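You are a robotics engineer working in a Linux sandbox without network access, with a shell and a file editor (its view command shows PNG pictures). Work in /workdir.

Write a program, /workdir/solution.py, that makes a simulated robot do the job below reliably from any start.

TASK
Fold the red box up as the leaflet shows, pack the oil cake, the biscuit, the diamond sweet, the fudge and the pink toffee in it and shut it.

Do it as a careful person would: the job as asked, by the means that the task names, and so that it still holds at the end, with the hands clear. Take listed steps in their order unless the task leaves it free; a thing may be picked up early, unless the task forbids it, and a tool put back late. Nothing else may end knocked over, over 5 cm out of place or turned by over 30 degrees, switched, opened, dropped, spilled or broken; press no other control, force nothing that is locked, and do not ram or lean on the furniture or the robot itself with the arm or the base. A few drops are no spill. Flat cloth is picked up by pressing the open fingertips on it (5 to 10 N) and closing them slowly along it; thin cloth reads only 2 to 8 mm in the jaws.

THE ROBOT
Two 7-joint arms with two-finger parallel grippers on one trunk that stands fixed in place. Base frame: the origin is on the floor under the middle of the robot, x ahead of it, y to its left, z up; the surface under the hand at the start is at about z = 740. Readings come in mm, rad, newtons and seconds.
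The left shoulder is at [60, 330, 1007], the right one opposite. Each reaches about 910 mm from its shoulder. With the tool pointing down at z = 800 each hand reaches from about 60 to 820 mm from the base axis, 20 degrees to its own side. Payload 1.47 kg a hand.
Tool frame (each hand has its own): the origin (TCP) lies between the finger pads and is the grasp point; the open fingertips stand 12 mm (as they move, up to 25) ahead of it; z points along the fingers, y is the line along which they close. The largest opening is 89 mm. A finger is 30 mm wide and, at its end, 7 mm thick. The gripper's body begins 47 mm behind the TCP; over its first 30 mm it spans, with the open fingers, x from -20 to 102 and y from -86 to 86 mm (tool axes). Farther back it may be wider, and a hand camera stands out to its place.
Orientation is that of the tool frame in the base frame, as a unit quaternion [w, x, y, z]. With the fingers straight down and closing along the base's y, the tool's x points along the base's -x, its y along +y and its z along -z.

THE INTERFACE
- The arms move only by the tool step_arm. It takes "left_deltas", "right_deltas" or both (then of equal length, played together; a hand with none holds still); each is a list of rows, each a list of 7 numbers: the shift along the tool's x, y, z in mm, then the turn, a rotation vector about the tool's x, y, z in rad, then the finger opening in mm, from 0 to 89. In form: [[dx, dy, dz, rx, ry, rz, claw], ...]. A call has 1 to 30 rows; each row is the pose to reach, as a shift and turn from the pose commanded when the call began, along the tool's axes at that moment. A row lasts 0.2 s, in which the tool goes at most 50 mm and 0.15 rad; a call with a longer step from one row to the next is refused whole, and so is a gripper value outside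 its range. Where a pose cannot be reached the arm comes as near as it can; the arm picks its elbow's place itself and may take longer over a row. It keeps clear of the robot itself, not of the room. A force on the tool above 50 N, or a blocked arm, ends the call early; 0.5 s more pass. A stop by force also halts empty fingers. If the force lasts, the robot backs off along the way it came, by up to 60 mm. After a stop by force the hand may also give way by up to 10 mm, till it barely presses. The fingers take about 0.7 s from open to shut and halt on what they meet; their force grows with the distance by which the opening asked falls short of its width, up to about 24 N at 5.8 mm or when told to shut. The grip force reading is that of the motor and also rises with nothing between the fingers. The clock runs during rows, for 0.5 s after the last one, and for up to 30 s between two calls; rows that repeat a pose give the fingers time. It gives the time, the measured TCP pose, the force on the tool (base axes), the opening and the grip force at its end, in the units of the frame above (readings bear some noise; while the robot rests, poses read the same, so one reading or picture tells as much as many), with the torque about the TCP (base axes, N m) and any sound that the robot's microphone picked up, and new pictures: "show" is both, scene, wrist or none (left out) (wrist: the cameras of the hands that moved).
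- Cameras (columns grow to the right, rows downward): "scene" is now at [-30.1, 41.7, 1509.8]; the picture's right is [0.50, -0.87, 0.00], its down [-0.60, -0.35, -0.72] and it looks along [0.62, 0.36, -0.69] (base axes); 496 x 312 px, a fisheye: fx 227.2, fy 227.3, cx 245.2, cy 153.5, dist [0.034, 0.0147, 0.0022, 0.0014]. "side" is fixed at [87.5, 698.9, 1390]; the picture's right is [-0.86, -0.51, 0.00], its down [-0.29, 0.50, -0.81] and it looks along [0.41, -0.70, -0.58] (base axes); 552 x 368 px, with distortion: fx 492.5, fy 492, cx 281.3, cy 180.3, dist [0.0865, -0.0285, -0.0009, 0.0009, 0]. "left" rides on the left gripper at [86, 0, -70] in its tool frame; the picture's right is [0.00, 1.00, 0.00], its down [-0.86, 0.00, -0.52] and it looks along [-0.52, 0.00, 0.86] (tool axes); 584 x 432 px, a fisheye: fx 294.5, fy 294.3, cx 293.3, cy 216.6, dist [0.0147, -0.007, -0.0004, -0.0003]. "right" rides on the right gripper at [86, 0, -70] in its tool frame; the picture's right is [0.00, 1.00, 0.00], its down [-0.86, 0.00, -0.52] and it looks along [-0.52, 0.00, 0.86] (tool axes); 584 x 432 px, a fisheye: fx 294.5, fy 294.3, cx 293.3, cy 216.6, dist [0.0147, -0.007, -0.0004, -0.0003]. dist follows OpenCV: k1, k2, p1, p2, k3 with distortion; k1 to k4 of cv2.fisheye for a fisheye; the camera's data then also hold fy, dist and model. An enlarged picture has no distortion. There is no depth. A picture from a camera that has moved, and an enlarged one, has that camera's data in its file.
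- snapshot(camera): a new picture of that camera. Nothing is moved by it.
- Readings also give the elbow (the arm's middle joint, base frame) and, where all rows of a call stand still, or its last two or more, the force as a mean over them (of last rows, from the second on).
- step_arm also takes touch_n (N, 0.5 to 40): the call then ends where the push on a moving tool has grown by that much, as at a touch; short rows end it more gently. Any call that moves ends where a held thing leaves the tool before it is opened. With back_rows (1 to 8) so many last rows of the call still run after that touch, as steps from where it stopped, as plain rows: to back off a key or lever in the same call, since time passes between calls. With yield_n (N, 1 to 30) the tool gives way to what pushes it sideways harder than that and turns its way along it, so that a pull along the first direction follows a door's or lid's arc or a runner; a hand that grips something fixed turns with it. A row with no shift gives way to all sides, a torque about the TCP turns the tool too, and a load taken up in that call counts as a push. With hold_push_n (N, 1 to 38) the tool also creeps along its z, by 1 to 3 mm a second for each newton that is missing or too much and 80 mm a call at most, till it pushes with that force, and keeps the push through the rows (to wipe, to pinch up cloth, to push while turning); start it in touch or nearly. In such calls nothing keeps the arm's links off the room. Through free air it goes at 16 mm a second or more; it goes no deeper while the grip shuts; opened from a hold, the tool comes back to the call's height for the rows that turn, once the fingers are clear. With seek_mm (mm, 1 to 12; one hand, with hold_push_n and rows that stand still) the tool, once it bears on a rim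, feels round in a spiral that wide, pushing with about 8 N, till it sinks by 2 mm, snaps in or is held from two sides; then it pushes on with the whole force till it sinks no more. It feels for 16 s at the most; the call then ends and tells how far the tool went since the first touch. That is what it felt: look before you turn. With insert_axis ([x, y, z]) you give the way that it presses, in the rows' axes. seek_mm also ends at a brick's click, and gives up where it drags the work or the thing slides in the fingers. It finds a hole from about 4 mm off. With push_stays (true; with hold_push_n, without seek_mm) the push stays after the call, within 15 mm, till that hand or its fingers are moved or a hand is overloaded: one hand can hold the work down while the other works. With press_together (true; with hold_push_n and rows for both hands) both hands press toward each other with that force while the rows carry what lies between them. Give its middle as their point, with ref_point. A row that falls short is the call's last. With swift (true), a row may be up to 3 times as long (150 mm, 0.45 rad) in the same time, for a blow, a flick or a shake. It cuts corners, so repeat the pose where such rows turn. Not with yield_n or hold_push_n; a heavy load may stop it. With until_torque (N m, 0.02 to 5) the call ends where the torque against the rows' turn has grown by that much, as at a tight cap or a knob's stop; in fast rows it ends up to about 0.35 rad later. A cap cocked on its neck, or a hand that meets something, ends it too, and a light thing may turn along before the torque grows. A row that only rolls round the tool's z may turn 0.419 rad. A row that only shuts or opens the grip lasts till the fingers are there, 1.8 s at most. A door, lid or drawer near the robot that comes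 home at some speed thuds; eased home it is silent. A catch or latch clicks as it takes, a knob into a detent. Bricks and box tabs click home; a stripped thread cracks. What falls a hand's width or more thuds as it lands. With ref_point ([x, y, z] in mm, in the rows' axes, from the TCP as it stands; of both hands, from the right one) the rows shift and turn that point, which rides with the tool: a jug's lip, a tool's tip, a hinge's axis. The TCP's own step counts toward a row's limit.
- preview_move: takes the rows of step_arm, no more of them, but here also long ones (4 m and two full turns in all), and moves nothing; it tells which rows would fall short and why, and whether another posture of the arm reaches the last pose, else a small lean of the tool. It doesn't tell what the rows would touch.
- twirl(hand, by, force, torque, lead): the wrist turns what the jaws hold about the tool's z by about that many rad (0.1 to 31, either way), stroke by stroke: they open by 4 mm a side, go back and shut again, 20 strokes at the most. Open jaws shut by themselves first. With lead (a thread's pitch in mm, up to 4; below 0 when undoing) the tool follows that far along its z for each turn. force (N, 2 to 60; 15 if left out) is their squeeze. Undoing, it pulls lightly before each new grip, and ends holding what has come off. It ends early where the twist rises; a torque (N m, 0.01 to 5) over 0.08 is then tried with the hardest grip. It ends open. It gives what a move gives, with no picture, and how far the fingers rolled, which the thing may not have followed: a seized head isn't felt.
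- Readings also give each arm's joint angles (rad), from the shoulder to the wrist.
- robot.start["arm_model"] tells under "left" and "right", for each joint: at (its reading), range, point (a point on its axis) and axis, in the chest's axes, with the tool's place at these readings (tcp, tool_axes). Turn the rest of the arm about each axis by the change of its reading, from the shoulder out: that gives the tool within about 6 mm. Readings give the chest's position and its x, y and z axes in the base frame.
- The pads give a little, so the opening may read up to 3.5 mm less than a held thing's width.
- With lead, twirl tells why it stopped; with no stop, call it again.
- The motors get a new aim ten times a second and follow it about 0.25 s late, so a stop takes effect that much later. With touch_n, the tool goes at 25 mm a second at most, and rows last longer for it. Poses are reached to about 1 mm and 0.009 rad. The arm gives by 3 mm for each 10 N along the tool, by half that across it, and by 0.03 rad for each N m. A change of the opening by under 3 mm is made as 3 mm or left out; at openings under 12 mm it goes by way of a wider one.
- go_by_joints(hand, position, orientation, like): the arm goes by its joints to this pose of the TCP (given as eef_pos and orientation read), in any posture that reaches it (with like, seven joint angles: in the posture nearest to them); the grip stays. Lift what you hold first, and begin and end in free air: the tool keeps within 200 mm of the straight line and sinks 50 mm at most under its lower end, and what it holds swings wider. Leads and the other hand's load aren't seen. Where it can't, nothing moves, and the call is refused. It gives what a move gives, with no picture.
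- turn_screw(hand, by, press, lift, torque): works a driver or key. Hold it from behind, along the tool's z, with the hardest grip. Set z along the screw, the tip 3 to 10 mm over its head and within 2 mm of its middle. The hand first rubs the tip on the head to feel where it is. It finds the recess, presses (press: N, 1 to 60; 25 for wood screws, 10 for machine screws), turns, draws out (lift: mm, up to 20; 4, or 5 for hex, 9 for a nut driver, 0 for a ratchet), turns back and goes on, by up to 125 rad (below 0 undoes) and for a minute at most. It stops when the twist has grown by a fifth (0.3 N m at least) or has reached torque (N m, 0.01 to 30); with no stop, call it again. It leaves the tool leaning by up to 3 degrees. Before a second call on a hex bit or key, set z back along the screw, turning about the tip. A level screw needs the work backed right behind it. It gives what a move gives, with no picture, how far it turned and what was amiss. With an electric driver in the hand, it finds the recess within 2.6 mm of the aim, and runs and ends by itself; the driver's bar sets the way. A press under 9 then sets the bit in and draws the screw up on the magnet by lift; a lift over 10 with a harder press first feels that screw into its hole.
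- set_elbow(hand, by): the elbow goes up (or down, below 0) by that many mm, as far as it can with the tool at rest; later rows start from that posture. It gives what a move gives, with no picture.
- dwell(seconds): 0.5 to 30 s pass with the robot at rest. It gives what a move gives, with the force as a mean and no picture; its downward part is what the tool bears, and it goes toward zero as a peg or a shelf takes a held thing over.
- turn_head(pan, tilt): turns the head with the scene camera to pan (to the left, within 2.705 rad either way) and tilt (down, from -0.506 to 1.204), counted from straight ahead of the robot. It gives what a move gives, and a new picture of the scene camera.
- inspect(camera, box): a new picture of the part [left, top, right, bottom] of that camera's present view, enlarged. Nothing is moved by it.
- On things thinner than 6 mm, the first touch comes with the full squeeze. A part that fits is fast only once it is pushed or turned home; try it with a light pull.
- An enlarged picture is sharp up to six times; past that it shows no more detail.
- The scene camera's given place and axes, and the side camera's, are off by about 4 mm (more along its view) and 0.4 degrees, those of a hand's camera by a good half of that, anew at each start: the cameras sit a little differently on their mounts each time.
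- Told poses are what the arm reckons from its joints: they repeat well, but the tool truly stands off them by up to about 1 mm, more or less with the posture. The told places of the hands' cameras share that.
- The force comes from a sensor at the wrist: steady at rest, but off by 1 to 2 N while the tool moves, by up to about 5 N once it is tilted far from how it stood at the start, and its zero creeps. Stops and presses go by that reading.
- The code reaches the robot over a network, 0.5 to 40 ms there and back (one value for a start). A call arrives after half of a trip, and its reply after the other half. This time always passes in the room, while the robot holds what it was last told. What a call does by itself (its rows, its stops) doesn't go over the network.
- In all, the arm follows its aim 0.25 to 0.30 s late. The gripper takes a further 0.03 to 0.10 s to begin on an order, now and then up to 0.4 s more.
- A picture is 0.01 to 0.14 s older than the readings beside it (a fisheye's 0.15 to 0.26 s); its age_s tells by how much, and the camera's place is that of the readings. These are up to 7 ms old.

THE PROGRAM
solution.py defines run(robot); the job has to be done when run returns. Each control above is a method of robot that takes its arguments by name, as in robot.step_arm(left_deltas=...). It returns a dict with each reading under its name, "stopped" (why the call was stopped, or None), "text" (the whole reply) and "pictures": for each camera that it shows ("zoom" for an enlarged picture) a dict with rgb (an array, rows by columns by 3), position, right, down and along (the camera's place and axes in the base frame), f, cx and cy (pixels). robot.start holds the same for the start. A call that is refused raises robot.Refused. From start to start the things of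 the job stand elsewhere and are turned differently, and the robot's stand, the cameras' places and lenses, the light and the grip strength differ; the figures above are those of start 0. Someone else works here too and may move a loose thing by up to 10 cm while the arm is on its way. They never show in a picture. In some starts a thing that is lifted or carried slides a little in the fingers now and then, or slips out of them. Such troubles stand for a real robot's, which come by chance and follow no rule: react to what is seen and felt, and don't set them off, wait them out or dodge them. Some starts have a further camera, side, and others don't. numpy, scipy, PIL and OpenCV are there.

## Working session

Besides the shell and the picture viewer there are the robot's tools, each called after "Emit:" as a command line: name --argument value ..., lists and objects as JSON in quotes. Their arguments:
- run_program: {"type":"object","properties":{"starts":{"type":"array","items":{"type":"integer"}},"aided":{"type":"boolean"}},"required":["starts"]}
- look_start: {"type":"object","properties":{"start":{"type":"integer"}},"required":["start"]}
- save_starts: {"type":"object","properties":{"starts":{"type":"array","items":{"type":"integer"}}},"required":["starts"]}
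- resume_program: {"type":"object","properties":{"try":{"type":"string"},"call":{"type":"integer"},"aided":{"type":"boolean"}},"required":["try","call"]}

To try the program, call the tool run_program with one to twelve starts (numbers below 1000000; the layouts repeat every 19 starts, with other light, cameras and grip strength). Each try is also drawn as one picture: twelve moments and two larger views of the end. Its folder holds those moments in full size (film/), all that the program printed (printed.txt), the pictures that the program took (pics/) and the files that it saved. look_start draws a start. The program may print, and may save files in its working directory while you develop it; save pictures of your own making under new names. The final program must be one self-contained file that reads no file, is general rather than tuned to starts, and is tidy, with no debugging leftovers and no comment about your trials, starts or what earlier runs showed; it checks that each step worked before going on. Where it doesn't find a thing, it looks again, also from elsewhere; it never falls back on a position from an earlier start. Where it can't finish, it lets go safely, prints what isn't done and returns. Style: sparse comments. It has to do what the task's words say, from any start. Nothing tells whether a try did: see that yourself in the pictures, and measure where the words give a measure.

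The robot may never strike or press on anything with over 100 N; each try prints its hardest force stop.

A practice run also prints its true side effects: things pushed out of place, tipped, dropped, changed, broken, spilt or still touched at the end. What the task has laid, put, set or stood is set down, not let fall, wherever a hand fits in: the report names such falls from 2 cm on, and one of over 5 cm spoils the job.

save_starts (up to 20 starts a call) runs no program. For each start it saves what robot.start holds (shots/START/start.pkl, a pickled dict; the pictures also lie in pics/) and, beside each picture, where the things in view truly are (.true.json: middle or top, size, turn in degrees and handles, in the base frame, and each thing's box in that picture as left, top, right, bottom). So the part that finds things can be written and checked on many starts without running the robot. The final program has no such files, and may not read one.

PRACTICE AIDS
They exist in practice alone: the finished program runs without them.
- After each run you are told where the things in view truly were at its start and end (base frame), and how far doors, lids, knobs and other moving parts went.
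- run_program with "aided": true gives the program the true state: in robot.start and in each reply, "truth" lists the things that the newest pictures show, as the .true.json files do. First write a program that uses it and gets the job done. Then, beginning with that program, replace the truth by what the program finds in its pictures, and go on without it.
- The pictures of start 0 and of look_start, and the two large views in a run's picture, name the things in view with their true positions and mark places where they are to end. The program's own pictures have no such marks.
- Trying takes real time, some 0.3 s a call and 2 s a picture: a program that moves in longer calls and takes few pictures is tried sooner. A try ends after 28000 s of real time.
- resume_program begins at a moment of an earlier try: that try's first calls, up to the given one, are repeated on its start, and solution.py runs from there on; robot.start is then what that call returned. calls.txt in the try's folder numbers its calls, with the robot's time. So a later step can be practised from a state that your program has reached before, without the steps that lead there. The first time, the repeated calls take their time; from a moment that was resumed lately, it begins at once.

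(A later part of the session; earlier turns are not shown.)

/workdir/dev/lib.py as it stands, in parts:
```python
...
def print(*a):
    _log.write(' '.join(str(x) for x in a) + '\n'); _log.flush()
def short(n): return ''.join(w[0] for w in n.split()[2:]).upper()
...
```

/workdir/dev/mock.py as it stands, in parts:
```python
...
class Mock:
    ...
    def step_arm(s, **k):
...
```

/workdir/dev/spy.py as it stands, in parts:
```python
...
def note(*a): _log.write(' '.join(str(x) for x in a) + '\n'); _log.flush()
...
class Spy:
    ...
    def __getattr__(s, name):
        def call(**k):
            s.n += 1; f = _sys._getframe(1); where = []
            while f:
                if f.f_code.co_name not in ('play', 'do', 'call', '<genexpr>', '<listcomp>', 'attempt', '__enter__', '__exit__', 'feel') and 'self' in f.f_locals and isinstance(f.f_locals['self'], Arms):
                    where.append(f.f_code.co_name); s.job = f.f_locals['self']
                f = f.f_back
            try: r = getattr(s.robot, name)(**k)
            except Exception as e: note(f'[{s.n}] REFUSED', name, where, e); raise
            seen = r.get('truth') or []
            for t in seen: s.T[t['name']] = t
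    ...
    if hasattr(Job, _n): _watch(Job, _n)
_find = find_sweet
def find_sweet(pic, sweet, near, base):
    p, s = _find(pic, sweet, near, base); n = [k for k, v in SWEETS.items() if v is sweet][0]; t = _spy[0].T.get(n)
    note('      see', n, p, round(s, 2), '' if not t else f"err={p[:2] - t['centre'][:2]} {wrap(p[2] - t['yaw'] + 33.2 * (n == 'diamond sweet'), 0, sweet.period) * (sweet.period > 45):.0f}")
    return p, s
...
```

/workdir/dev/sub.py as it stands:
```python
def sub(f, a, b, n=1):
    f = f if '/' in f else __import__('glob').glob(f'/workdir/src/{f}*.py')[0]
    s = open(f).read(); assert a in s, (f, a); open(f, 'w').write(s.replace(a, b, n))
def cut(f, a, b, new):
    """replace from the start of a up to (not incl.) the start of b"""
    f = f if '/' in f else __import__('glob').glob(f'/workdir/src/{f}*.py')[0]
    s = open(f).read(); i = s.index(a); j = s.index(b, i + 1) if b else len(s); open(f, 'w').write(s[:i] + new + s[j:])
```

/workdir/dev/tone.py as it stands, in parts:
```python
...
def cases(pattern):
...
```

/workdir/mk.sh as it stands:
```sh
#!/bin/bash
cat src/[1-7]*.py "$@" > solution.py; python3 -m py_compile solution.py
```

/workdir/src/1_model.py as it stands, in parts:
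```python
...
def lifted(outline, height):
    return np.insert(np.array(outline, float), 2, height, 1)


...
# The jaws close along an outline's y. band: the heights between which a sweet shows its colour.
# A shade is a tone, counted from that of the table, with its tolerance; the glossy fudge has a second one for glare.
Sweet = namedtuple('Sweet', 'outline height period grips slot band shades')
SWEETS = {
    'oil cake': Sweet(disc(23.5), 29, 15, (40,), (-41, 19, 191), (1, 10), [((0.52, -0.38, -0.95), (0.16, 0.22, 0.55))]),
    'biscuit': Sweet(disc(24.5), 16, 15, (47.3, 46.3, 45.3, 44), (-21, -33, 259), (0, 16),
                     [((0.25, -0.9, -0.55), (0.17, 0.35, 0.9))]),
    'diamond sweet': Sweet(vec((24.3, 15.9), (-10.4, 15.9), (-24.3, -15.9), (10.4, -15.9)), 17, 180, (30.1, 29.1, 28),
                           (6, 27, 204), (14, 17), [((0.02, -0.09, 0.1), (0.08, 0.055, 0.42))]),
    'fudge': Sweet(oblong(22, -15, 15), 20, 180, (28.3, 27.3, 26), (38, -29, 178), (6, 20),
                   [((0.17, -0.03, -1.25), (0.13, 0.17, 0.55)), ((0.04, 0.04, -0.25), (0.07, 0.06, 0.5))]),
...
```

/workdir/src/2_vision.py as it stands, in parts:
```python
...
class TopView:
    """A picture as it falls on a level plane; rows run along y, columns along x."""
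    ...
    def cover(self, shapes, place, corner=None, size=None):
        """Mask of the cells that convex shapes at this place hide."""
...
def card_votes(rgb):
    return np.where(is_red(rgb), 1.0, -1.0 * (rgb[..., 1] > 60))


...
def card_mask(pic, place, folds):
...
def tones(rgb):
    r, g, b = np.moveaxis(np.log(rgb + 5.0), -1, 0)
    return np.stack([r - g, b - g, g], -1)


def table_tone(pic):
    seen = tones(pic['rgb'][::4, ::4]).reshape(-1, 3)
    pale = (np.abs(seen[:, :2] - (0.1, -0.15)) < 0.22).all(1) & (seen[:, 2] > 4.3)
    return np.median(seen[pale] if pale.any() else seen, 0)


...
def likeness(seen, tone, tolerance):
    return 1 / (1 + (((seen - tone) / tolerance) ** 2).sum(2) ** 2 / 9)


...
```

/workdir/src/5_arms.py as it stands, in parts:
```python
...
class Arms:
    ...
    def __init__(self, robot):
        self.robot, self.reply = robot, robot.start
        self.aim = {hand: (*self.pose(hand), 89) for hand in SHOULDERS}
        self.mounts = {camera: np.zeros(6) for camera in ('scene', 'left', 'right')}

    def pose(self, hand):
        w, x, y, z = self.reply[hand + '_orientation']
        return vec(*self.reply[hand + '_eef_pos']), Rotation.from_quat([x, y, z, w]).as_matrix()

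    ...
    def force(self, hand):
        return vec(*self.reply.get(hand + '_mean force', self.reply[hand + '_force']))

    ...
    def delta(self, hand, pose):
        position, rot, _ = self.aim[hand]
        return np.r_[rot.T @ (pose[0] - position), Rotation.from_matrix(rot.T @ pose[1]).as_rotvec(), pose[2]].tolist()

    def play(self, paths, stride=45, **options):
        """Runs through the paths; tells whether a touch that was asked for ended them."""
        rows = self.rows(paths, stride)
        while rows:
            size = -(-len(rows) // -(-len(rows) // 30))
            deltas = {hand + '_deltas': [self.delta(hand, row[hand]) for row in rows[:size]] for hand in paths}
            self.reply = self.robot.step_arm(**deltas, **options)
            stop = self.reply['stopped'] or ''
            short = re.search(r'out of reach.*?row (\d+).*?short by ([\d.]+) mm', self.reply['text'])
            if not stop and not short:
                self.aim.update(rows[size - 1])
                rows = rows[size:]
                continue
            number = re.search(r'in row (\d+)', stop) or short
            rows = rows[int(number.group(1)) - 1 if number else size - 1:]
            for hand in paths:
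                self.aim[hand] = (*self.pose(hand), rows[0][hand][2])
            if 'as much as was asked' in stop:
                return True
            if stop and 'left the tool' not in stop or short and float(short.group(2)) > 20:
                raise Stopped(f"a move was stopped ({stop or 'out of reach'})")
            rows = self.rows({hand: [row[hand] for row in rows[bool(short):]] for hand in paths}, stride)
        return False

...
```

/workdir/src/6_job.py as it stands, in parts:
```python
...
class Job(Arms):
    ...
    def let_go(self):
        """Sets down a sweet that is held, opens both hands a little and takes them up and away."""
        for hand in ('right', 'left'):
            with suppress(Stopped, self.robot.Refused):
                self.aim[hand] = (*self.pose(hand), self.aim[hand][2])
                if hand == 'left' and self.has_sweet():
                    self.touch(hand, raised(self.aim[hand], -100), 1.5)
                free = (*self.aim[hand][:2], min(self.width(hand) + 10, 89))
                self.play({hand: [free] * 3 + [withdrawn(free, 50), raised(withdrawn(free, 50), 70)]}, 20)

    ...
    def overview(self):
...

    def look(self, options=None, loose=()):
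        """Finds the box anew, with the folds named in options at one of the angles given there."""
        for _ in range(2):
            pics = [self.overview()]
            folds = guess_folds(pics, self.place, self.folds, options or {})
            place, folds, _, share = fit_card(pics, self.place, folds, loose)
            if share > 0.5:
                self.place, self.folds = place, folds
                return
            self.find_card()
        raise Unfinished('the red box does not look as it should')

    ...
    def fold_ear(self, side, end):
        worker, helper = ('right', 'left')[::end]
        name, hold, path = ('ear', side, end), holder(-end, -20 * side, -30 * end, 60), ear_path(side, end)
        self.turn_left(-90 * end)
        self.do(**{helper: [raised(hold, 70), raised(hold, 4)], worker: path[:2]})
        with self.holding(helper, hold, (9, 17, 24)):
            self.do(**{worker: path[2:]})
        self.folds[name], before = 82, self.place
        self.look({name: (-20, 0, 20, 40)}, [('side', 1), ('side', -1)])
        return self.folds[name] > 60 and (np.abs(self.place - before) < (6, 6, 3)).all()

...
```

```bash
cd /workdir; cat src/3_plan.py src/4_poses.py; W=260 ./L 068_start2 '.' | sed -n 1,140p | grep -nE "ODD|ERR|==" | cut -c1-330 | head -50
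```

```text
# ---------------------------------------------------------------- where to work

BLANK = np.vstack([rim(panel[3], 25)[0] for panel in PANELS.values()])
OVERSTROKE = 1.5  # fingertips grip the card no better than the table does, so it lags behind them
TRAY = rim(PANELS['floor'][3], 25)[0]

# Ground that the card covers, ground that the hands sweep, and where the wrists have to go.
FOLDING = (BLANK, [(-30, -218), (0, -218), (30, -218), (-200, -70), (-200, 0), (-200, 70), (-165, 160), (-165, -160)],
           {'left': [(150, 0, 270), (207, -15, 240), (0, -55, 275), (-20, -85, 245), (0, -78, 320)],
            'right': [(-233, 15, 276), (134, 223, 275), (-20, 115, 245)]})
PACKING = (np.vstack([TRAY, TRAY + (0, 200)]), [(-70, -125), (0, -125), (70, -125), (-140, -80), (-140, 80), (-150, 250)],
           {'left': [(-41, 19, 337), (6, 27, 337)],
            'right': [(168, 277, 376), (108, 195, 310), (-167, 500, 377), (0, 20, 320)]})


class Ground:
    """What stands around the flat blank, as the scene camera sees it."""

    def __init__(self, pic, place):
        self.view = view = TopView(pic, (600, -200), 600, 5)
        self.corner = view.cells[0, 0].copy()
        x, y = np.moveaxis(view.cells, -1, 0)
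        card = (cv2.dilate(view.cover(card_shapes({}), place), np.ones((7, 7))) > 0) & (view.rgb.argmax(2) == 0)
        high, low = view.rgb.max(2), view.rgb.min(2)
        coloured = (high - low > 0.45 * high + 5) & ~card
        things = cv2.dilate(cv2.erode(np.uint8(coloured), np.ones((3, 3))), np.ones((5, 5)))
        drawings = self.drawings(is_red(view.rgb) & ~card, (high > 80) & ~coloured)
        self.edge = self.near_edge(view.rgb[..., 1], ~card & (np.abs(y + 150) < 300))
        things[x < np.polyval(self.edge, y) + 15] = 0
        blocked = (things > 0) | (distance_transform_edt(drawings == 0) * view.cell < 55) & drawings.any()
        self.room = (distance_transform_edt(~blocked) - distance_transform_edt(blocked)) * view.cell

    @staticmethod
    def drawings(red, paper):
        """The hull of the leaflet's red drawings."""
        count, labels = cv2.connectedComponents(cv2.morphologyEx(np.uint8(red), cv2.MORPH_OPEN, np.ones((3, 3))))
        hull = np.zeros(red.shape, np.uint8)
        for label in range(1, count):
            blob = np.uint8(labels == label)
            ring = cv2.dilate(blob, np.ones((9, 9))) > cv2.dilate(blob, np.ones((5, 5)))
            if blob.sum() > 20 and paper[ring].mean() > 0.35:
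                hull |= blob
        if hull.any():
            cv2.fillConvexPoly(hull, cv2.convexHull(cv2.findNonZero(hull)), 1)
        return hull

    def near_edge(self, light, usable):
        """Slope and offset of the line x(y) at which the dark floor ends."""
        x, y = np.moveaxis(self.view.cells[:, 2:-2], -1, 0)
        rise = np.clip(light[:, 4:] - light[:, :-4], 0, 90) * (usable[:, 4:] & usable[:, :-4])
        lines = []
        for slope in np.linspace(-0.15, 0.15, 13):
            support, offsets = np.histogram(x - slope * y, np.arange(152.5, 400, 5), weights=rise)
            lines.append((support.max(), slope, offsets[support.argmax()] + 2.5))
        return max(lines)[1:]

    def overlap(self, points, places, margin):
        """How far the points come within the margin of something, at each of the places."""
        columns, rows = np.moveaxis(spread(points, places) - self.corner, -1, 0) / self.view.cell
        return np.maximum(margin - map_coordinates(self.room, [rows, columns], order=1, mode='nearest'), 0)

    def cost(self, work, places):
        card, hands, wrists = work
        total = (((places - (450, -130, 180)) / (15, 25, 2)) ** 2).sum(1)
        for points, margin, weight in ((card, 0, 0.3), (card, 20, 0.02), (hands, 0, 2), (hands, 25, 0.05)):
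            total += weight * self.overlap(points, places, margin).max(1) ** 2
        total += np.maximum(np.polyval(self.edge, places[:, 1]) + 150 - places[:, 0], 0) ** 2 / 4
        for hand, points in wrists.items():
            level = np.linalg.norm(spread(points, places) - SHOULDERS[hand][:2], axis=2)
            span = np.hypot(level, TABLE + np.array(points)[:, 2] - SHOULDERS[hand][2])
            total += (np.maximum(span - 675, 0) ** 2 / 8 + np.maximum(255 - span, 0) ** 2 / 4).sum(1)
        return total

    def best(self, work):
        places = np.mgrid[360:540:10, -330:-40:6, 168:204:4].reshape(3, -1).T.astype(float)
        return places[self.cost(work, places).argmin()]

    def route(self, start, goal):
        """Places along which the blank slides from start to goal, bent around what is in the way."""
        def bent(x):
            return np.vstack([start, x.reshape(-1, 3), goal])

        def strain(x):
            stretch = np.diff(bent(x), axis=0) * (1, 1, 2)
            return np.r_[stretch.ravel(), self.overlap(BLANK, bent(x)[1:-1], 35).max(1)]

        return bent(least_squares(strain, np.linspace(start, goal, 14)[1:-1].ravel(), max_nfev=60).x)


# ---------------------------------------------------------------- poses in the box frame

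AWAY = (vec(0, 400, 300), DOWN, 89)


def reach(opening):
    """How far the fingertips stand ahead of the TCP."""
    return np.interp(opening, [0, 15, 30, 50, 70, 89], [24.7, 25.1, 25.0, 22.8, 18.8, 12.2])


def tip_at(point, rot, opening, x=0, y=0):
    """The pose that puts the point (x, y) of the fingertips' plane there."""
    return point - rot @ vec(x, y, reach(opening)), rot, opening


def raised(pose, height):
    return pose[0] + vec(0, 0, height), pose[1], pose[2]


def withdrawn(pose, distance):
    return pose[0] - pose[1][:, 2] * distance, pose[1], pose[2]


def between(a, b, t):
    turn = Rotation.from_matrix(a[1].T @ b[1]).as_rotvec()
    return a[0] + (b[0] - a[0]) * t, a[1] @ Rotation.from_rotvec(turn * t).as_matrix(), b[2]


def at_wall(azimuth, poses):
    """Poses made for the wall at +x, carried over to the wall at this azimuth."""
    turn, flip = rz(azimuth), rz(180 if azimuth else 0)
    return [(turn @ position, turn @ rot @ flip, opening) for position, rot, opening in poses]


def finger(x, z, tilt, opening, pad=0, y=0, lean=0):
    """Fingers that close along x and lean toward +x; pad picks the outer (1) or the inner (-1) one."""
    return tip_at(vec(x, y, z), rx(-lean) @ ry(tilt) @ ACROSS, opening, y=pad * opening / 2)


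def holder(end, x, y, opening, lean=25):
    """Fingertips' corners on the box's floor, the hand leaning toward the lid (1) or the front (-1)."""
    return tip_at(vec(x, y, 3), rz(90 - 90 * end) @ rx(-lean) @ ACROSS, opening, x=15)


def behind_wall(radius, angle, gap):
    c, s = cos_sin(angle)
    return 81.5 + radius * c + gap * s, 1.5 + radius * s - gap * c


def crease_path():
    """Under a side that stands a little open, then over with it far past upright, for it springs back."""
    under = [(72, 24, 12), (68, 8, 15), (62, 5, 17), (55, 5, 17), (51, 6, 17), (48, 10, 17), (45, 15, 17),
             (40.5, 21, 17), (34.5, 26, 17), (27.5, 30, 18), (17.5, 33, 20)]
    path = [finger(81.5 + x, z, tilt, 0, y=-15) for x, z, tilt in under]
    for a in [*np.linspace(90, 149, 6), *[152] * 55]:
        gap = np.interp(a, (90, 105, 120, 135, 150), (4, 0, -2, -3, -4))
        path.append(finger(*behind_wall(38, a, gap), np.interp(a, (90, 140), (23, 36)), 0, y=-15))
    path += [finger(*behind_wall(40, a, 12), 30, 0, y=-15) for a in (125, 105, 85)]
    return path + [finger(115, 50, 20, 0), finger(125, 90, 10, 0)]


def ear_path(side, end):
    """One finger sweeps the ear inward, and the jaws pinch it against its side wall."""
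    def at(x, y, z=19, opening=24):
        return finger(side * (81.5 + x), z, 0, opening, -side, end * (78 + y), end * 20)

    path = [at(41, 52, 91), at(41, 52, 66), at(41, 52, 40), at(41, 52), at(22, 57)]
    for a in np.arange(12.5, 126, 12.5):
        c, s = cos_sin(a)
        radius = np.interp(a, (0, 70, 100), (43, 44, 42))
        x = np.interp(a, (0, 60, 70, 100), (13, 8.3, 8, 1)) - radius * s + 1.5 * c
        path.append(at(x, radius * c + 1.5 * s + 14, 19, max(24, np.interp(a, (75, 110), (14, 4)) - x)))
    path += [at(-29, -17, 19, 33), at(-26, -22, 19, 29)] + [at(-23, -24, 19, 26)] * 10
    return path + [at(-31, -14, 19, 36), at(-38, 2, 19, 46), at(-38, 20, 19, 56), at(-36, 32, 33, 56), at(-36, 36, 92, 56)]


def scoop_path(edge, z):
    """Drags the front flap's edge up, slips a corner of the finger under it and swings the flap up."""
    def pad(x, height, tilt, roll, yaw):
        return tip_at(vec(x, -15, height), rz(yaw) @ rx(-roll) @ ry(tilt) @ ACROSS, 40, -15, 20)

    x = edge - 3.6
    path = [pad(edge - 3.6 * t * t, z + 26 * t, 6 + 4 * t, 0, -4 * t) for t in (0.15, 0.4, 0.7, 1, 1, 1)]
    path += [pad(x, 24, 10 + 15 * t, 25 * t, -4) for t in (0.25, 0.5, 0.75, 1, 1, 1)]
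    path += [pad(x + 6 * t * t, 24, 25, 25, -4 + 26 * t) for t in (0.25, 0.5, 0.75, 1, 1, 1)]
    for a in (18, 24, 29, 35, 35, 35, 40, 46, 51, 57, 62, 62, 62):
        c, s = cos_sin(a)
        path.append(pad(83.5 + 98.5 * c, 98.5 * s - 2, 25, 25, 22))
    return path, [pad(161, 90, 25, 20, 15), pad(196, 80, 25, 10, 5), pad(211, 60, 25, 0, 0)]


def roll_path():
    """Raises the front wall, rolls its inner half over the ears and pinches it home."""
    path = [finger(205, 30, 25, 0), finger(190, 16, 25, 0), finger(178, 16, 25, 0)]
    for a, gap in ((26, 14), (38, 13), (50, 12), (64, 10), (78, 8), (90, 5), (100, 2)):
        path.append(finger(*behind_wall(88, a, gap), 25, 0))
    over = [(60, 82, 25, 25), (51, 74, 25, 50), (44, 64, 22, 62), (47, 57, 20, 52), (48, 50, 18, 46), (47, 43, 15, 44),
            (46, 38, 12, 42), (46, 33, 9, 40), (48, 26, 6, 38), (49, 15, 3, 35), (53, 7, 0, 30), (55, 5.5, 0, 28)]
    path += [finger(*waypoint, pad=-1) for waypoint in over]
    return path + [finger(73, 5.5, 0, 18), finger(78, 6, 0, 8), finger(79, 7.5, 0, 0)]


def wall(z, opening, tilt=0, out=0):
    """Astride the front wall, the tray tipped over its front edge by tilt."""
    position, rot, _ = at_wall(-90, [finger(78 + out, z, 0, opening)])[0]
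    return folded('floor', position, {'floor': tilt}), rx(tilt) @ rot, opening


def flap(name, angle, opening, **folds):
    """Astride a wing or the tuck flap, the hand coming from beyond the lid."""
    x, y, azimuth = 0, 303, 90
    if name != 'tuck':
        slant = np.interp(angle, (0, 30, 90), (10, 15, 45))
        x, y, azimuth = name[1] * np.interp(slant, (10, 45), (103, 100)), 243, 90 - name[1] * slant
    rot, shift = frame(name, {**folds, name: angle})
    return tip_at(rot @ vec(x, y, 1.5) + shift, rot @ rz(azimuth - 90) @ rx(-90) @ DOWN, opening)


def wing_path(side):
    """A slanted finger presses a standing wing nearly flat onto the lid, and the lid onto the table."""
    way = [(116, 120), (116, 90), (109, 58), (104, 45), (99, 38), (90, 37), (84, 36.5), (78, 35), (72, 32), (67, 28.5),
           (62, 23), (58, 18), *[(55, 13)] * 45, (60, 32), (75, 50), (90, 75), (90, 120)]
    return [finger(side * x, z, -25 * side, 0, y=215) for x, z in way]


def pusher(gap=0, **folds):
    """Closed fingers on the outside of the lid."""
    slope = sum(folds.values())
    pitch = np.interp(slope, (38, 60, 90, 130, 180), (28, 38, 52, 70, 75))
    point = vec(0, 262, -gap - 7 * abs(cos_sin(slope - pitch)[0]))
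    return tip_at(folded('lid', point, folds), rx(pitch - 90) @ DOWN, 0)


def clasp(lid, along=210, opening=89, pitch=None):
    """Open fingers, one on the nearly shut lid and one behind the back wall, where it keeps the box from sliding."""
    point = folded('lid', vec(0, along, 0), {'back': 90, 'lid': lid})
    pitch = pitch or np.degrees(np.arcsin((84 - point[1]) / opening))
    return tip_at(point, rx(pitch - 90) @ DOWN, opening, y=-opening / 2)


def guide(y, z, lean=25):
    """Closed fingers that slope over the front wall, their upper corner at this point."""
    return tip_at(vec(0, y, z), rx(lean) @ rz(180) @ ACROSS, 0, x=-15)


def tucker(lid, tuck=122):
    """Closed fingers on the outside of the tuck flap."""
    along, lean = np.interp(lid, (74, 81), (315, 299)), np.interp(lid, (62, 74), (40, 25))
    return guide(*folded('tuck', vec(0, along, 0), {'back': 90, 'lid': lid, 'tuck': tuck})[1:], lean)


# ---------------------------------------------------------------- poses and room for the sweets

CARRY = 66


def grasp(place, lean, z, opening):
    """Fingertips at this height above the table, the camera on the side of the place's yaw."""
    return tip_at(vec(place[0], place[1], TABLE + z), rz(place[2]) @ ry(lean) @ FACING, opening)


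def vantage(point, azimuth, z):
    """A pose from which the left camera sees the point, as nearly from above as the arm reaches."""
    way = point[:2] - 20 * vec(*cos_sin(azimuth)) - SHOULDERS['left'][:2]
    most = np.sqrt(690 ** 2 - (TABLE + z + WRIST - SHOULDERS['left'][2]) ** 2)
    return np.r_[SHOULDERS['left'][:2] + way * min(1, most / np.linalg.norm(way)), TABLE + z], rz(azimuth) @ FACING, 89


def footprint(name, place):
    return spread(SWEETS[name].outline, place[None])[0]


def jaws(opening, thickness):
    return rim(oblong(15, -opening / 2 - thickness, opening / 2 + thickness), 8)[0]


def beyond(points, outline):
    """How far points lie outside a convex outline; below 0 inside it."""
    on, normals = rim(outline, 500)
    return (points @ normals.T - (on * normals).sum(1)).max(-1)


def crowding(points, outlines):
    return sum(np.maximum(5 - beyond(points, outline).min(-1), 0) ** 2 for outline in outlines)


def jutting(points, outline):
    return np.maximum(beyond(points, outline).max(-1) + 3, 0) ** 2


def best_grasp(sweet, place, others, box):
    """Place, lean and opening of the grasp that is best within reach and clear of the others and of the box."""
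    options = []
    for azimuth in wrap(place[2] + np.arange(0, 360, sweet.period), 345):
        at = vec(*place[:2], azimuth)
        in_box = np.r_[unplaced(np.r_[place[:2], 0], box)[:2], azimuth - box[2]]
        for gap in (16, 8) if 190 < azimuth < 480 else ():
            opening = np.ptp(sweet.outline[:, 1]) + gap
            cost = crowding(spread(jaws(opening, 10), at[None]), others) + (abs(azimuth - 270) / 100 - gap / 2)
            if beyond(in_box[:2], WALLS) < 0:
                cost += jutting(spread(jaws(opening, 17), in_box[None]), WALLS) + 100 * (cos_sin(in_box[2])[1] > 0.4)
            for lean in range(-15, 16, 3):
                position, rot, _ = grasp(at, lean, CARRY, opening)
                span = np.linalg.norm(position - WRIST * rot[:, 2] - SHOULDERS['left'])
                options.append((np.sum(cost) + max(span - 695, 0) ** 2 / 10 + abs(lean) / 3, at, lean, opening))
    return min(options, key=lambda option: option[0])[1:]


def free_slot(sweet, others):
    """The place in the box, nearest to the one meant for the sweet, that leaves room for it and the fingers."""
    slots = np.vstack([sweet.slot, np.mgrid[-51:52:3, -45:49:3, 170:271:20].reshape(3, -1).T])
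    body, opening = spread(np.vstack([rim(sweet.outline, 8)[0], (0, 0)]), slots), np.ptp(sweet.outline[:, 1]) + 7
    cost = crowding(body, others) + crowding(spread(jaws(opening, 10), slots), others)
    cost += 5 * jutting(body, INSIDE) + 5 * jutting(spread(jaws(opening, 17), slots), WALLS)
    return slots[np.argmin(cost + np.linalg.norm((slots - sweet.slot) / (10, 10, 30), axis=1))]


17:   == calibrate ('right',) -> True [ 537.2 -228.2  193.5] err=[-1.4 -0.5 -0.5]  [0.98]
20:   == look  -> None [ 537.7 -228.6  193.5] err=[-1.7  0.  -0.5]  [1.0]
26:   == look  -> None [ 475.5 -232.1  187.3] err=[-1.6 -0.7  0.3]  [0.97]
27:   == arrange () -> None [ 475.5 -232.1  187.3]   
40:   == calibrate ('left',) -> True [ 473.9 -231.9  187.7] err=[-0.1 -1.1  0.7]  [1.0]
43:   == look  -> None [ 475.5 -232.3  187.3] err=[-1.6 -0.5  0.3]  [1.0]
54:   == bite ('left', 0, 131.5, 12.5) -> [119.5  -0.7] [ 475.5 -232.3  187.3]   
56:[49] 88.9 arc<lift_side  |l F=[11.2 -3.7  4.9] w=42.5 gf=5.9 ERR=[-13.4  -2.3  -2. ] ODD left hand out of reach, approached as far as the arm can: row 6 (row 6: the arm would meet the other arm; short by 4.0 mm and 0.0 rad) RS=43
57:[50] 89.6 arc<lift_side  |l F=[11.2 -3.5  5. ] w=42.5 gf=6.1 ERR=[-13.1  -2.3  -1.7] ODD left hand out of reach, approached as far as the arm can: row 1 (row 1: the arm would meet the other arm; short by 14.0 mm and 0.017 rad)
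58:[51] 90.9 lift_side<fold_side  |l F=[-0.   0.7  0.3] w=40.3 ERR=[ 9.4  1.8 -1.3] ERRrot=[  2. -17.   8.] RS=20
61:[54] 108.4 fold_side<g  |l F=[0.8 0.8 0.5] w=0.0 ERR=[ 7.9  1.3 -0.5] ERRrot=[ -2. -22.   5.] RS=94 RFE=-38 RBE=-38
62:[55] 109.7 fold_side<g  |l F=[0.  0.3 0.1] w=40.0 ERR=[ 8.   1.6 -1.4] ERRrot=[ -0. -20.  11.]
63:[56] 111.2 holding<fold_side  |r F=[-0.3  0.  -0.1] w=0.0 ERR=[-3.7 -2.3  4.4]
64:[57] 113.5 park<overview  |l F=[-0.   0.   0.3] w=88.9 ERR=[5.1 2.9 0.3] ERRrot=[  1. -20.  12.] |r F=[ 0.1  0.6 -0. ] w=88.9
66:   == look  -> None [ 476.2 -232.5  188. ] err=[-2.3 -0.1 -0. ] {'side(1,)': 93} [0.84]
67:   == fold_side (1,) -> True [ 476.2 -232.5  188. ]   
79:   == bite ('right', 180, 131.5, 12.5) -> [121.1   0.1] [ 476.2 -232.5  188. ]   
87:[77] 158.7 holding<fold_side  |l F=[0.4 1.1 0.2] w=0.0 ERR=[-1.2  5.  -5.2]
90:   == look  -> None [ 475.8 -235.9  188. ] err=[-1.9 -0.8  0. ] {'side(-1,)': 88} [0.74]
91:   == fold_side (-1,) -> True [ 475.8 -235.9  188. ]   
103:   == look  -> None [ 476.5 -238.4  188.1] err=[-1.6 -0.4  0.1] {'side(1,)': 93, 'side(-1,)': 85, 'ear(-1,1)': 82} [0.78]
104:   == fold_ear (-1, 1) -> True [ 476.5 -238.4  188.1]   
116:   == look  -> None [ 477.5 -240.9  188.2] err=[-1.6 -0.9  0.2] {'side(1,)': 93, 'ear(1,1)': 0, 'side(-1,)': 85} [0.8]
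117:   == fold_ear (1, 1) -> False [ 477.5 -240.9  188.2]   
129:   == look  -> None [ 478.5 -243.3  188.3] err=[-1.6 -0.5  0.3] {'side(1,)': 87, 'ear(1,1)': 82, 'side(-1,)': 85} [0.85]
130:   == fold_ear (1, 1) -> True [ 478.5 -243.3  188.3]   
```

```bash
cd /workdir; cat > /tmp/p.py <<'E'
import sys; sys.path.insert(0,'dev')
from sub import *
sub('5', """        self.mounts = {camera""", """        self.strained = set()
        self.mounts = {camera""")
sub('5', """    def play(self, paths, stride=45, **options):
        \"\"\"Runs through the paths; tells whether a touch that was asked for ended them.\"\"\"
        rows = self.rows(paths, stride)
""", """    def settle(self, hand):
        \"\"\"A hand that stopped under load stood off its aim; that shows again once the load is gone.\"\"\"
        if hand in self.strained and np.linalg.norm(self.force(hand)) < 2.5:
            self.reply = self.robot.step_arm(**{hand + '_deltas': [self.delta(hand, self.aim[hand])] * 2})
            self.aim[hand] = (*self.pose(hand), self.aim[hand][2])
            self.strained.remove(hand)

    def play(self, paths, stride=45, **options):
        \"\"\"Runs through the paths; tells whether a touch that was asked for ended them.\"\"\"
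        for hand in paths:
            self.settle(hand)
        rows, restarts = self.rows(paths, stride), 0
""")
sub('5', """                self.aim[hand] = (*self.pose(hand), rows[0][hand][2])
""", """                self.aim[hand] = (*self.pose(hand), rows[0][hand][2])
                if np.linalg.norm(self.force(hand)) > 4:
                    self.strained.add(hand)
""")
sub('5', """            if stop and 'left the tool' not in stop or short and float(short.group(2)) > 20:
""", """            restarts += 1
            if stop and 'left the tool' not in stop or short and float(short.group(2)) > 20 or restarts > 10:
""")
sub('6', """    def look(self, options=None, loose=()):""", """    def look(self, options=None, loose=(), cameras=()):""")
sub('6', """            pics = [self.overview()]
""", """            pics = [self.overview(), *map(self.picture, cameras)]
""")
sub('6', """        self.look({name: (-20, 0, 20, 40)}, [('side', 1), ('side', -1)])""", """        self.look({name: range(-60, 41, 20)}, [('side', 1), ('side', -1)], ['left'] * (end < 0))""")
sub('6', """                self.aim[hand] = (*self.pose(hand), self.aim[hand][2])
                if hand == 'left' and""", """                self.aim[hand] = (*self.pose(hand), self.aim[hand][2])
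                self.strained.add(hand)
                if hand == 'left' and""")
sub('1', """(6, 27, 204), (14, 17), [((0.02, -0.09, 0.1), (0.08, 0.055, 0.42))]),""", """(6, 27, 204), (14, 17),
                           [((0.02, -0.09, 0.1), (0.08, 0.055, 0.42)), ((-0.07, -0.025, 0.2), (0.05, 0.035, 0.3))]),""")
sub('1', "the glossy fudge has a second one for glare.", "glossy sweets have a second one for glare.")
E
python3 /tmp/p.py
python3 - <<'E'
s=open('/workdir/dev/spy.py').read()
s=s.replace("            s.n += 1; f =","            if s.n > 650: raise SystemError('call cap')\n            s.n += 1; f =")
s=s.replace("_find = find_sweet\n","""_guess = guess_folds
def guess_folds(pics, place, folds, options):
    for name, angles in options.items():
        if name[0] == 'ear':
            ag = lambda tr: [int((card_mask(pic, place, tr) * card_votes(pic['rgb'])).sum()) for pic in pics]
            b = np.array(ag(folds)); note('      ear', name, {a: (np.array(ag({**folds, name: a})) - b).tolist() for a in angles})
    return _guess(pics, place, folds, options)
_find = find_sweet
""")
open('/workdir/dev/spy.py','w').write(s)
E
./mk.sh dev/spy.py; cat dev/tone6.py; time python3 dev/tone6.py 'runs/0[56][6-9]*/data.pkl'
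```

```text
import sys; sys.path.insert(0,'dev')
from tone import *
def fs(pic,n,near,base,adapt): return find_sweet(pic,SWEETS[n],near,base)
if __name__=='__main__':
  C=list(cases(sys.argv[1]))
  for adapt in (0,):
    T={};F={};bad=[]
    for run,k,n,pic,place,inbox,d in C:
        p,o=fs(pic,n,place,3 if inbox else 8,adapt)
        e=np.linalg.norm(p[:2]-place[:2]); s=SWEETS[n]
        near=np.linalg.norm(pic['eye'][:2]-place[:2])<115
        T.setdefault(n,[]).append((o,e,abs(wrap(p[2]-place[2],0,s.period))*(s.period>45),near))
        if (e>5 or o<.36) and not adapt:
            view = TopView(pic, place, 50, .8, 18); a=np.uint8(view.rgb)[...,::-1].copy()
            c,_=cv2.findContours(np.uint8(view.cover([lifted(s.outline,18)],p)),0,1); cv2.drawContours(a,c,-1,(255,0,0),1)
            cv2.putText(a,f'{run[4:]} {k} {o:.2f} e{e:.0f}',(1,10),0,.33,(0,255,255)); cv2.putText(a,f'{np.linalg.norm(pic["eye"][:2]-place[:2]):.0f}',(1,120),0,.33,(0,255,255)); bad.append(a)
    for f in sorted(glob.glob(sys.argv[1])):
        for d in pickle.load(open(f,'rb')):
            if d['cam']!='left' or not d['folds'].get('back'): continue
            pic = remounted(d['pic'], d['mounts']['left'])
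            c=placed(vec(0,0,0),d['place']); px=project(pic,c)
            if not (60<px[0]<520 and 30<px[1]<220): continue
            for n,sw in SWEETS.items():
                t=d['all'].get(n)
                if t and np.linalg.norm(np.subtract(t['centre'][:2],c[:2]))>230:
                    p,o=fs(pic,n,c,3,adapt)
                    if np.linalg.norm(p[:2]-t['centre'][:2])>30: F.setdefault(n,[]).append(o)
    for n in SWEETS:
        a=np.array(T[n]); b=a[a[:,3]>0]
        print(adapt,n,'score',np.percentile(a[:,0],[0,10,50]),'err',np.percentile(a[:,1],[50,90,100]),'near err',np.percentile(b[:,1],[50,90,100]),'yaw',np.percentile(b[:,2],[50,100]),'| false',np.percentile(F.get(n,[0]),[50,90,100]))
    if bad:
        bad=bad[:20]; bad+=[bad[0]*0]*(-len(bad)%10)
        cv2.imwrite('v/a.png',np.vstack([np.hstack(bad[i:i+10]) for i in range(0,len(bad),10)]))
0 oil cake score [0.5  0.55 0.65] err [1.26 2.47 3.62] near err [1.26 2.43 3.05] yaw [0. 0.] | false [0.06 0.14 0.17]
0 biscuit score [0.26 0.42 0.51] err [1.26 1.7  2.83] near err [1.26 1.69 2.83] yaw [0. 0.] | false [0.1  0.15 0.17]
0 diamond sweet score [0.18 0.52 0.69] err [ 1.2  2.6 10. ] near err [ 1.17  2.03 10.  ] yaw [ 0.8 64.8] | false [0.16 0.27 0.4 ]
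0 fudge score [0.19 0.43 0.62] err [  1.65   3.62 127.02] near err [  1.26   2.61 127.02] yaw [ 2. 87.] | false [0.16 0.25 0.31]
0 pink toffee score [0.47 0.69 0.78] err [1.44 2.26 2.91] near err [1.65 2.42 2.68] yaw [2. 7.] | false [0.02 0.05 0.14]
real	0m27.444s
user	0m26.933s
sys	0m0.595s
```

View /workdir/v/a.png

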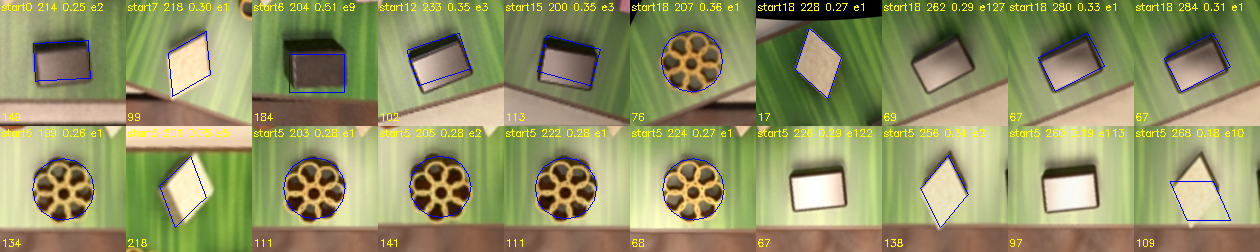

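```bash
cd /workdir; cat dev/tone.py; ls runs/0[56][6-9]*/data.pkl | wc -l; ls runs/*/data.pkl | wc -l; nproc
```

```text
import sys, pickle, glob
sys.path.insert(0,'/workdir')
exec(''.join(open(f).read() for f in sorted(glob.glob('/workdir/src/[1-7]*.py'))))
np.set_printoptions(suppress=True, precision=2, linewidth=200)
def cases(pattern):
    for f in sorted(glob.glob(pattern)):
        for d in pickle.load(open(f,'rb')):
            if d['cam']!='left' or not ({'spot','find_sweets'} & set(d['where'])): continue
            pic = remounted(d['pic'], d['mounts']['left'])
            for n, s in SWEETS.items():
                t = d['truth'].get(n)
                if not t: continue
                place = vec(*t['centre'][:2], t['yaw'] - 33.2*(n=='diamond sweet'))
                px = project(pic, vec(*t['centre']))
                if not (40 < px[0] < 540 and 25 < px[1] < 215): continue
                inbox = beyond(unplaced(np.r_[place[:2],0], d['place'])[:2], WALLS) < 0
                yield f.split('/')[1], d['n'], n, pic, place, inbox, d
if __name__ == '__main__':
    R = {}
    for run, k, n, pic, place, inbox, d in cases('runs/05[6-9]*/data.pkl'):
        s = SWEETS[n]; base = 3 if inbox else BOARD_TOP
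        shape = np.vstack([lifted(s.outline*.85, z) for z in (base+5, base + min(s.height, 20))])
        view = TopView(pic, place, 50, 1, base+10)
        seen = tones(cv2.GaussianBlur(view.rgb,(0,0),.7)) - table_tone(pic)
        m = view.cover([shape], place) > 0
        p, sc = find_sweet(pic, s, place, base)
        R.setdefault((n, inbox), []).append((run, *np.median(seen[m],0), *seen[m].std(0), sc, np.linalg.norm(p[:2]-place[:2])))
    for key in sorted(R):
        a = np.array([r[1:] for r in R[key]])
        print(key, len(a), 'tone', SWEETS[key[0]].tone, 'med', np.median(a[:,:3],0), 'min', a[:,:3].min(0), 'max', a[:,:3].max(0), 'sd', a[:,3:6].mean(0), 'score', np.percentile(a[:,6],[0,10,50]), 'err', np.percentile(a[:,7],[50,90,100]))
22
56
2
```

```bash
cd /workdir; cat > dev/dbg.py <<'E'
import sys; sys.path.insert(0,'dev')
from tone import *
out=[]
for run,k,n,pic,place,inbox,d in cases('runs/0[56][6-9]*/data.pkl'):
    if n not in ('diamond sweet','fudge','biscuit'): continue
    sweet=SWEETS[n]; base=3 if inbox else 8
    p,o=find_sweet(pic,sweet,place,base)
    if o>.4: continue
    view = TopView({**pic,'rgb':pic['rgb'][:240]}, place, 50, .8, base+10)
    seen = tones(cv2.GaussianBlur(view.rgb, (0, 0), 0.7)) - table_tone(pic)
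    table, card = likeness(seen, (0, 0, -0.2), (0.03, 0.03, 0.4)), likeness(seen, (0.86, 0, -1.3), (0.13, 0.1, 1.5))
    votes = np.max([likeness(seen, *shade) for shade in sweet.shades], 0) * (1 - table) * (1 - card)
    m=view.cover([np.vstack([lifted(sweet.outline*.8, base + z) for z in sweet.band])],place)
    ring=cv2.dilate(m,np.ones((35,35)))-cv2.dilate(m,np.ones((21,21)))
    print(run,k,n,round(o,2),'in',np.median(seen[m>0],0),seen[m>0].std(0),'ring',np.median(seen[ring>0],0),'table',table_tone(pic),'rgb',np.median(view.rgb[m>0],0), inbox)
    out.append(np.vstack([np.uint8(view.rgb)[...,::-1],np.uint8(np.dstack([votes*255]*3))]))
out=out[:24]; out+=[out[0]*0]*(-len(out)%12)
cv2.imwrite('v/a.png',np.vstack([np.hstack(out[i:i+12]) for i in range(0,len(out),12)]))
E
python3 dev/dbg.py
```

```text
058_start0 214 fudge 0.25 in [ 0.04 -0.01 -0.47] [0.03 0.07 0.35] ring [-0.17 -0.22 -0.16] table [ 0.13 -0.1   5.11] rgb [117.89  98.08  86.94] False
058_start7 218 diamond sweet 0.3 in [-0.03 -0.06  0.2 ] [0.02 0.01 0.03] ring [-0.15 -0.13 -0.11] table [ 0.12 -0.14  5.27] rgb [254.75 232.   188.89] False
059_start6 204 biscuit 0.38 in [ 0.19 -0.62 -0.77] [0.16 0.38 0.72] ring [-0.15 -0.15 -0.01] table [ 0.09 -0.13  5.12] rgb [92.73 65.12 23.97] False
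059_start6 227 biscuit 0.4 in [ 0.16 -0.48 -0.6 ] [0.13 0.31 0.57] ring [-0.22 -0.25 -0.17] table [ 0.09 -0.13  4.98] rgb [88.31 72.51 47.47] False
059_start6 261 fudge 0.39 in [ 0.04  0.04 -0.47] [0.09 0.26 0.53] ring [-0.16 -0.15 -0.15] table [ 0.09 -0.13  5.07] rgb [108.62  93.86  84.97] False
059_start6 280 fudge 0.4 in [ 0.05  0.04 -0.53] [0.07 0.18 0.5 ] ring [-0.15 -0.12 -0.14] table [ 0.09 -0.13  5.11] rgb [107.21  92.64  83.  ] False
059_start9 215 biscuit 0.39 in [ 0.12 -0.5  -0.62] [0.09 0.17 0.37] ring [-0.32 -0.47 -0.22] table [ 0.14 -0.17  5.16] rgb [111.76  84.66  47.61] False
068_start12 233 fudge 0.35 in [ 0.02  0.04 -0.31] [0.05 0.1  0.42] ring [-0.15 -0.14 -0.14] table [ 0.1  -0.13  5.19] rgb [146.48 126.75 114.88] False
068_start15 200 fudge 0.35 in [ 0.02  0.03 -0.18] [0.06 0.2  0.56] ring [-0.18 -0.24 -0.15] table [ 0.12 -0.1   4.9 ] rgb [126.09 106.94  98.38] False
068_start18 207 biscuit 0.36 in [ 0.14 -0.43 -0.42] [0.1  0.22 0.35] ring [-0.24 -0.29 -0.06] table [ 0.12 -0.14  5.05] rgb [119.22  95.05  62.07] False
068_start18 228 diamond sweet 0.27 in [ 0.01 -0.06  0.06] [0.01 0.01 0.04] ring [-0.45 -0.65 -0.48] table [ 0.12 -0.13  5.11] rgb [195.22 170.41 140.34] False
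068_start18 262 fudge 0.29 in [ 0.02  0.02 -0.23] [0.02 0.03 0.37] ring [-0.21 -0.26 -0.16] table [ 0.12 -0.13  5.08] rgb [142.55 123.9  108.93] False
068_start18 280 fudge 0.33 in [ 0.02  0.02 -0.24] [0.02 0.02 0.36] ring [-0.22 -0.26 -0.11] table [ 0.12 -0.14  5.13] rgb [148.83 128.53 113.31] False
068_start18 284 fudge 0.31 in [ 0.02  0.02 -0.24] [0.02 0.02 0.38] ring [-0.22 -0.26 -0.1 ] table [ 0.12 -0.14  5.13] rgb [148.47 127.72 112.92] False
068_start2 265 fudge 0.36 in [ 0.05  0.   -0.44] [0.02 0.02 0.25] ring [-0.27 -0.36 -0.27] table [ 0.23 -0.16  5.07] rgb [129.53  97.08  81.38] False
068_start5 199 biscuit 0.26 in [ 0.07 -0.37 -0.47] [0.14 0.32 0.53] ring [-0.13 -0.13  0.02] table [ 0.11 -0.15  5.21] rgb [130.16 108.34  65.2 ] False
068_start5 203 biscuit 0.28 in [ 0.12 -0.41 -0.69] [0.18 0.4  0.64] ring [-0.13 -0.11 -0.12] table [ 0.11 -0.15  5.28] rgb [114.91  88.38  57.18] False
068_start5 205 biscuit 0.28 in [ 0.14 -0.59 -0.82] [0.2  0.44 0.7 ] ring [-0.14 -0.17 -0.15] table [ 0.11 -0.15  5.28] rgb [102.67  77.1   33.55] False
068_start5 222 biscuit 0.28 in [ 0.12 -0.41 -0.67] [0.18 0.39 0.65] ring [-0.12 -0.11 -0.14] table [ 0.11 -0.16  5.25] rgb [112.73  87.99  56.26] False
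068_start5 224 biscuit 0.27 in [ 0.07 -0.37 -0.36] [0.11 0.27 0.44] ring [-0.2  -0.23 -0.02] table [ 0.12 -0.16  5.24] rgb [143.88 125.38  84.37] False
068_start5 226 biscuit 0.37 in [ 0.11 -0.53 -0.55] [0.18 0.4  0.63] ring [-0.28 -0.38 -0.09] table [ 0.13 -0.16  5.14] rgb [116.18  87.85  42.23] False
068_start5 226 fudge 0.29 in [-0.11  0.1   0.4 ] [0.07 0.1  0.38] ring [-0.16 -0.13  0.19] table [ 0.13 -0.16  5.14] rgb [254.63 250.89 235.88] False
068_start5 245 diamond sweet 0.38 in [ 0.01 -0.07  0.08] [0.02 0.01 0.04] ring [-0.18 -0.2  -0.11] table [ 0.11 -0.15  5.25] rgb [227.31 201.12 159.54] False
068_start5 256 diamond sweet 0.31 in [-0.07 -0.03  0.17] [0.01 0.01 0.01] ring [-0.12 -0.11 -0.04] table [ 0.11 -0.15  5.28] rgb [236.73 226.45 188.44] False
068_start5 260 fudge 0.19 in [-0.09  0.1   0.38] [0.08 0.17 0.51] ring [-0.15 -0.11  0.21] table [ 0.12 -0.16  5.12] rgb [248.23 239.56 224.49] False
068_start5 268 diamond sweet 0.18 in [-0.05 -0.04  0.17] [0.01 0.02 0.02] ring [-0.12 -0.11 -0.04] table [ 0.11 -0.15  5.26] rgb [236.   222.73 183.16] False
```

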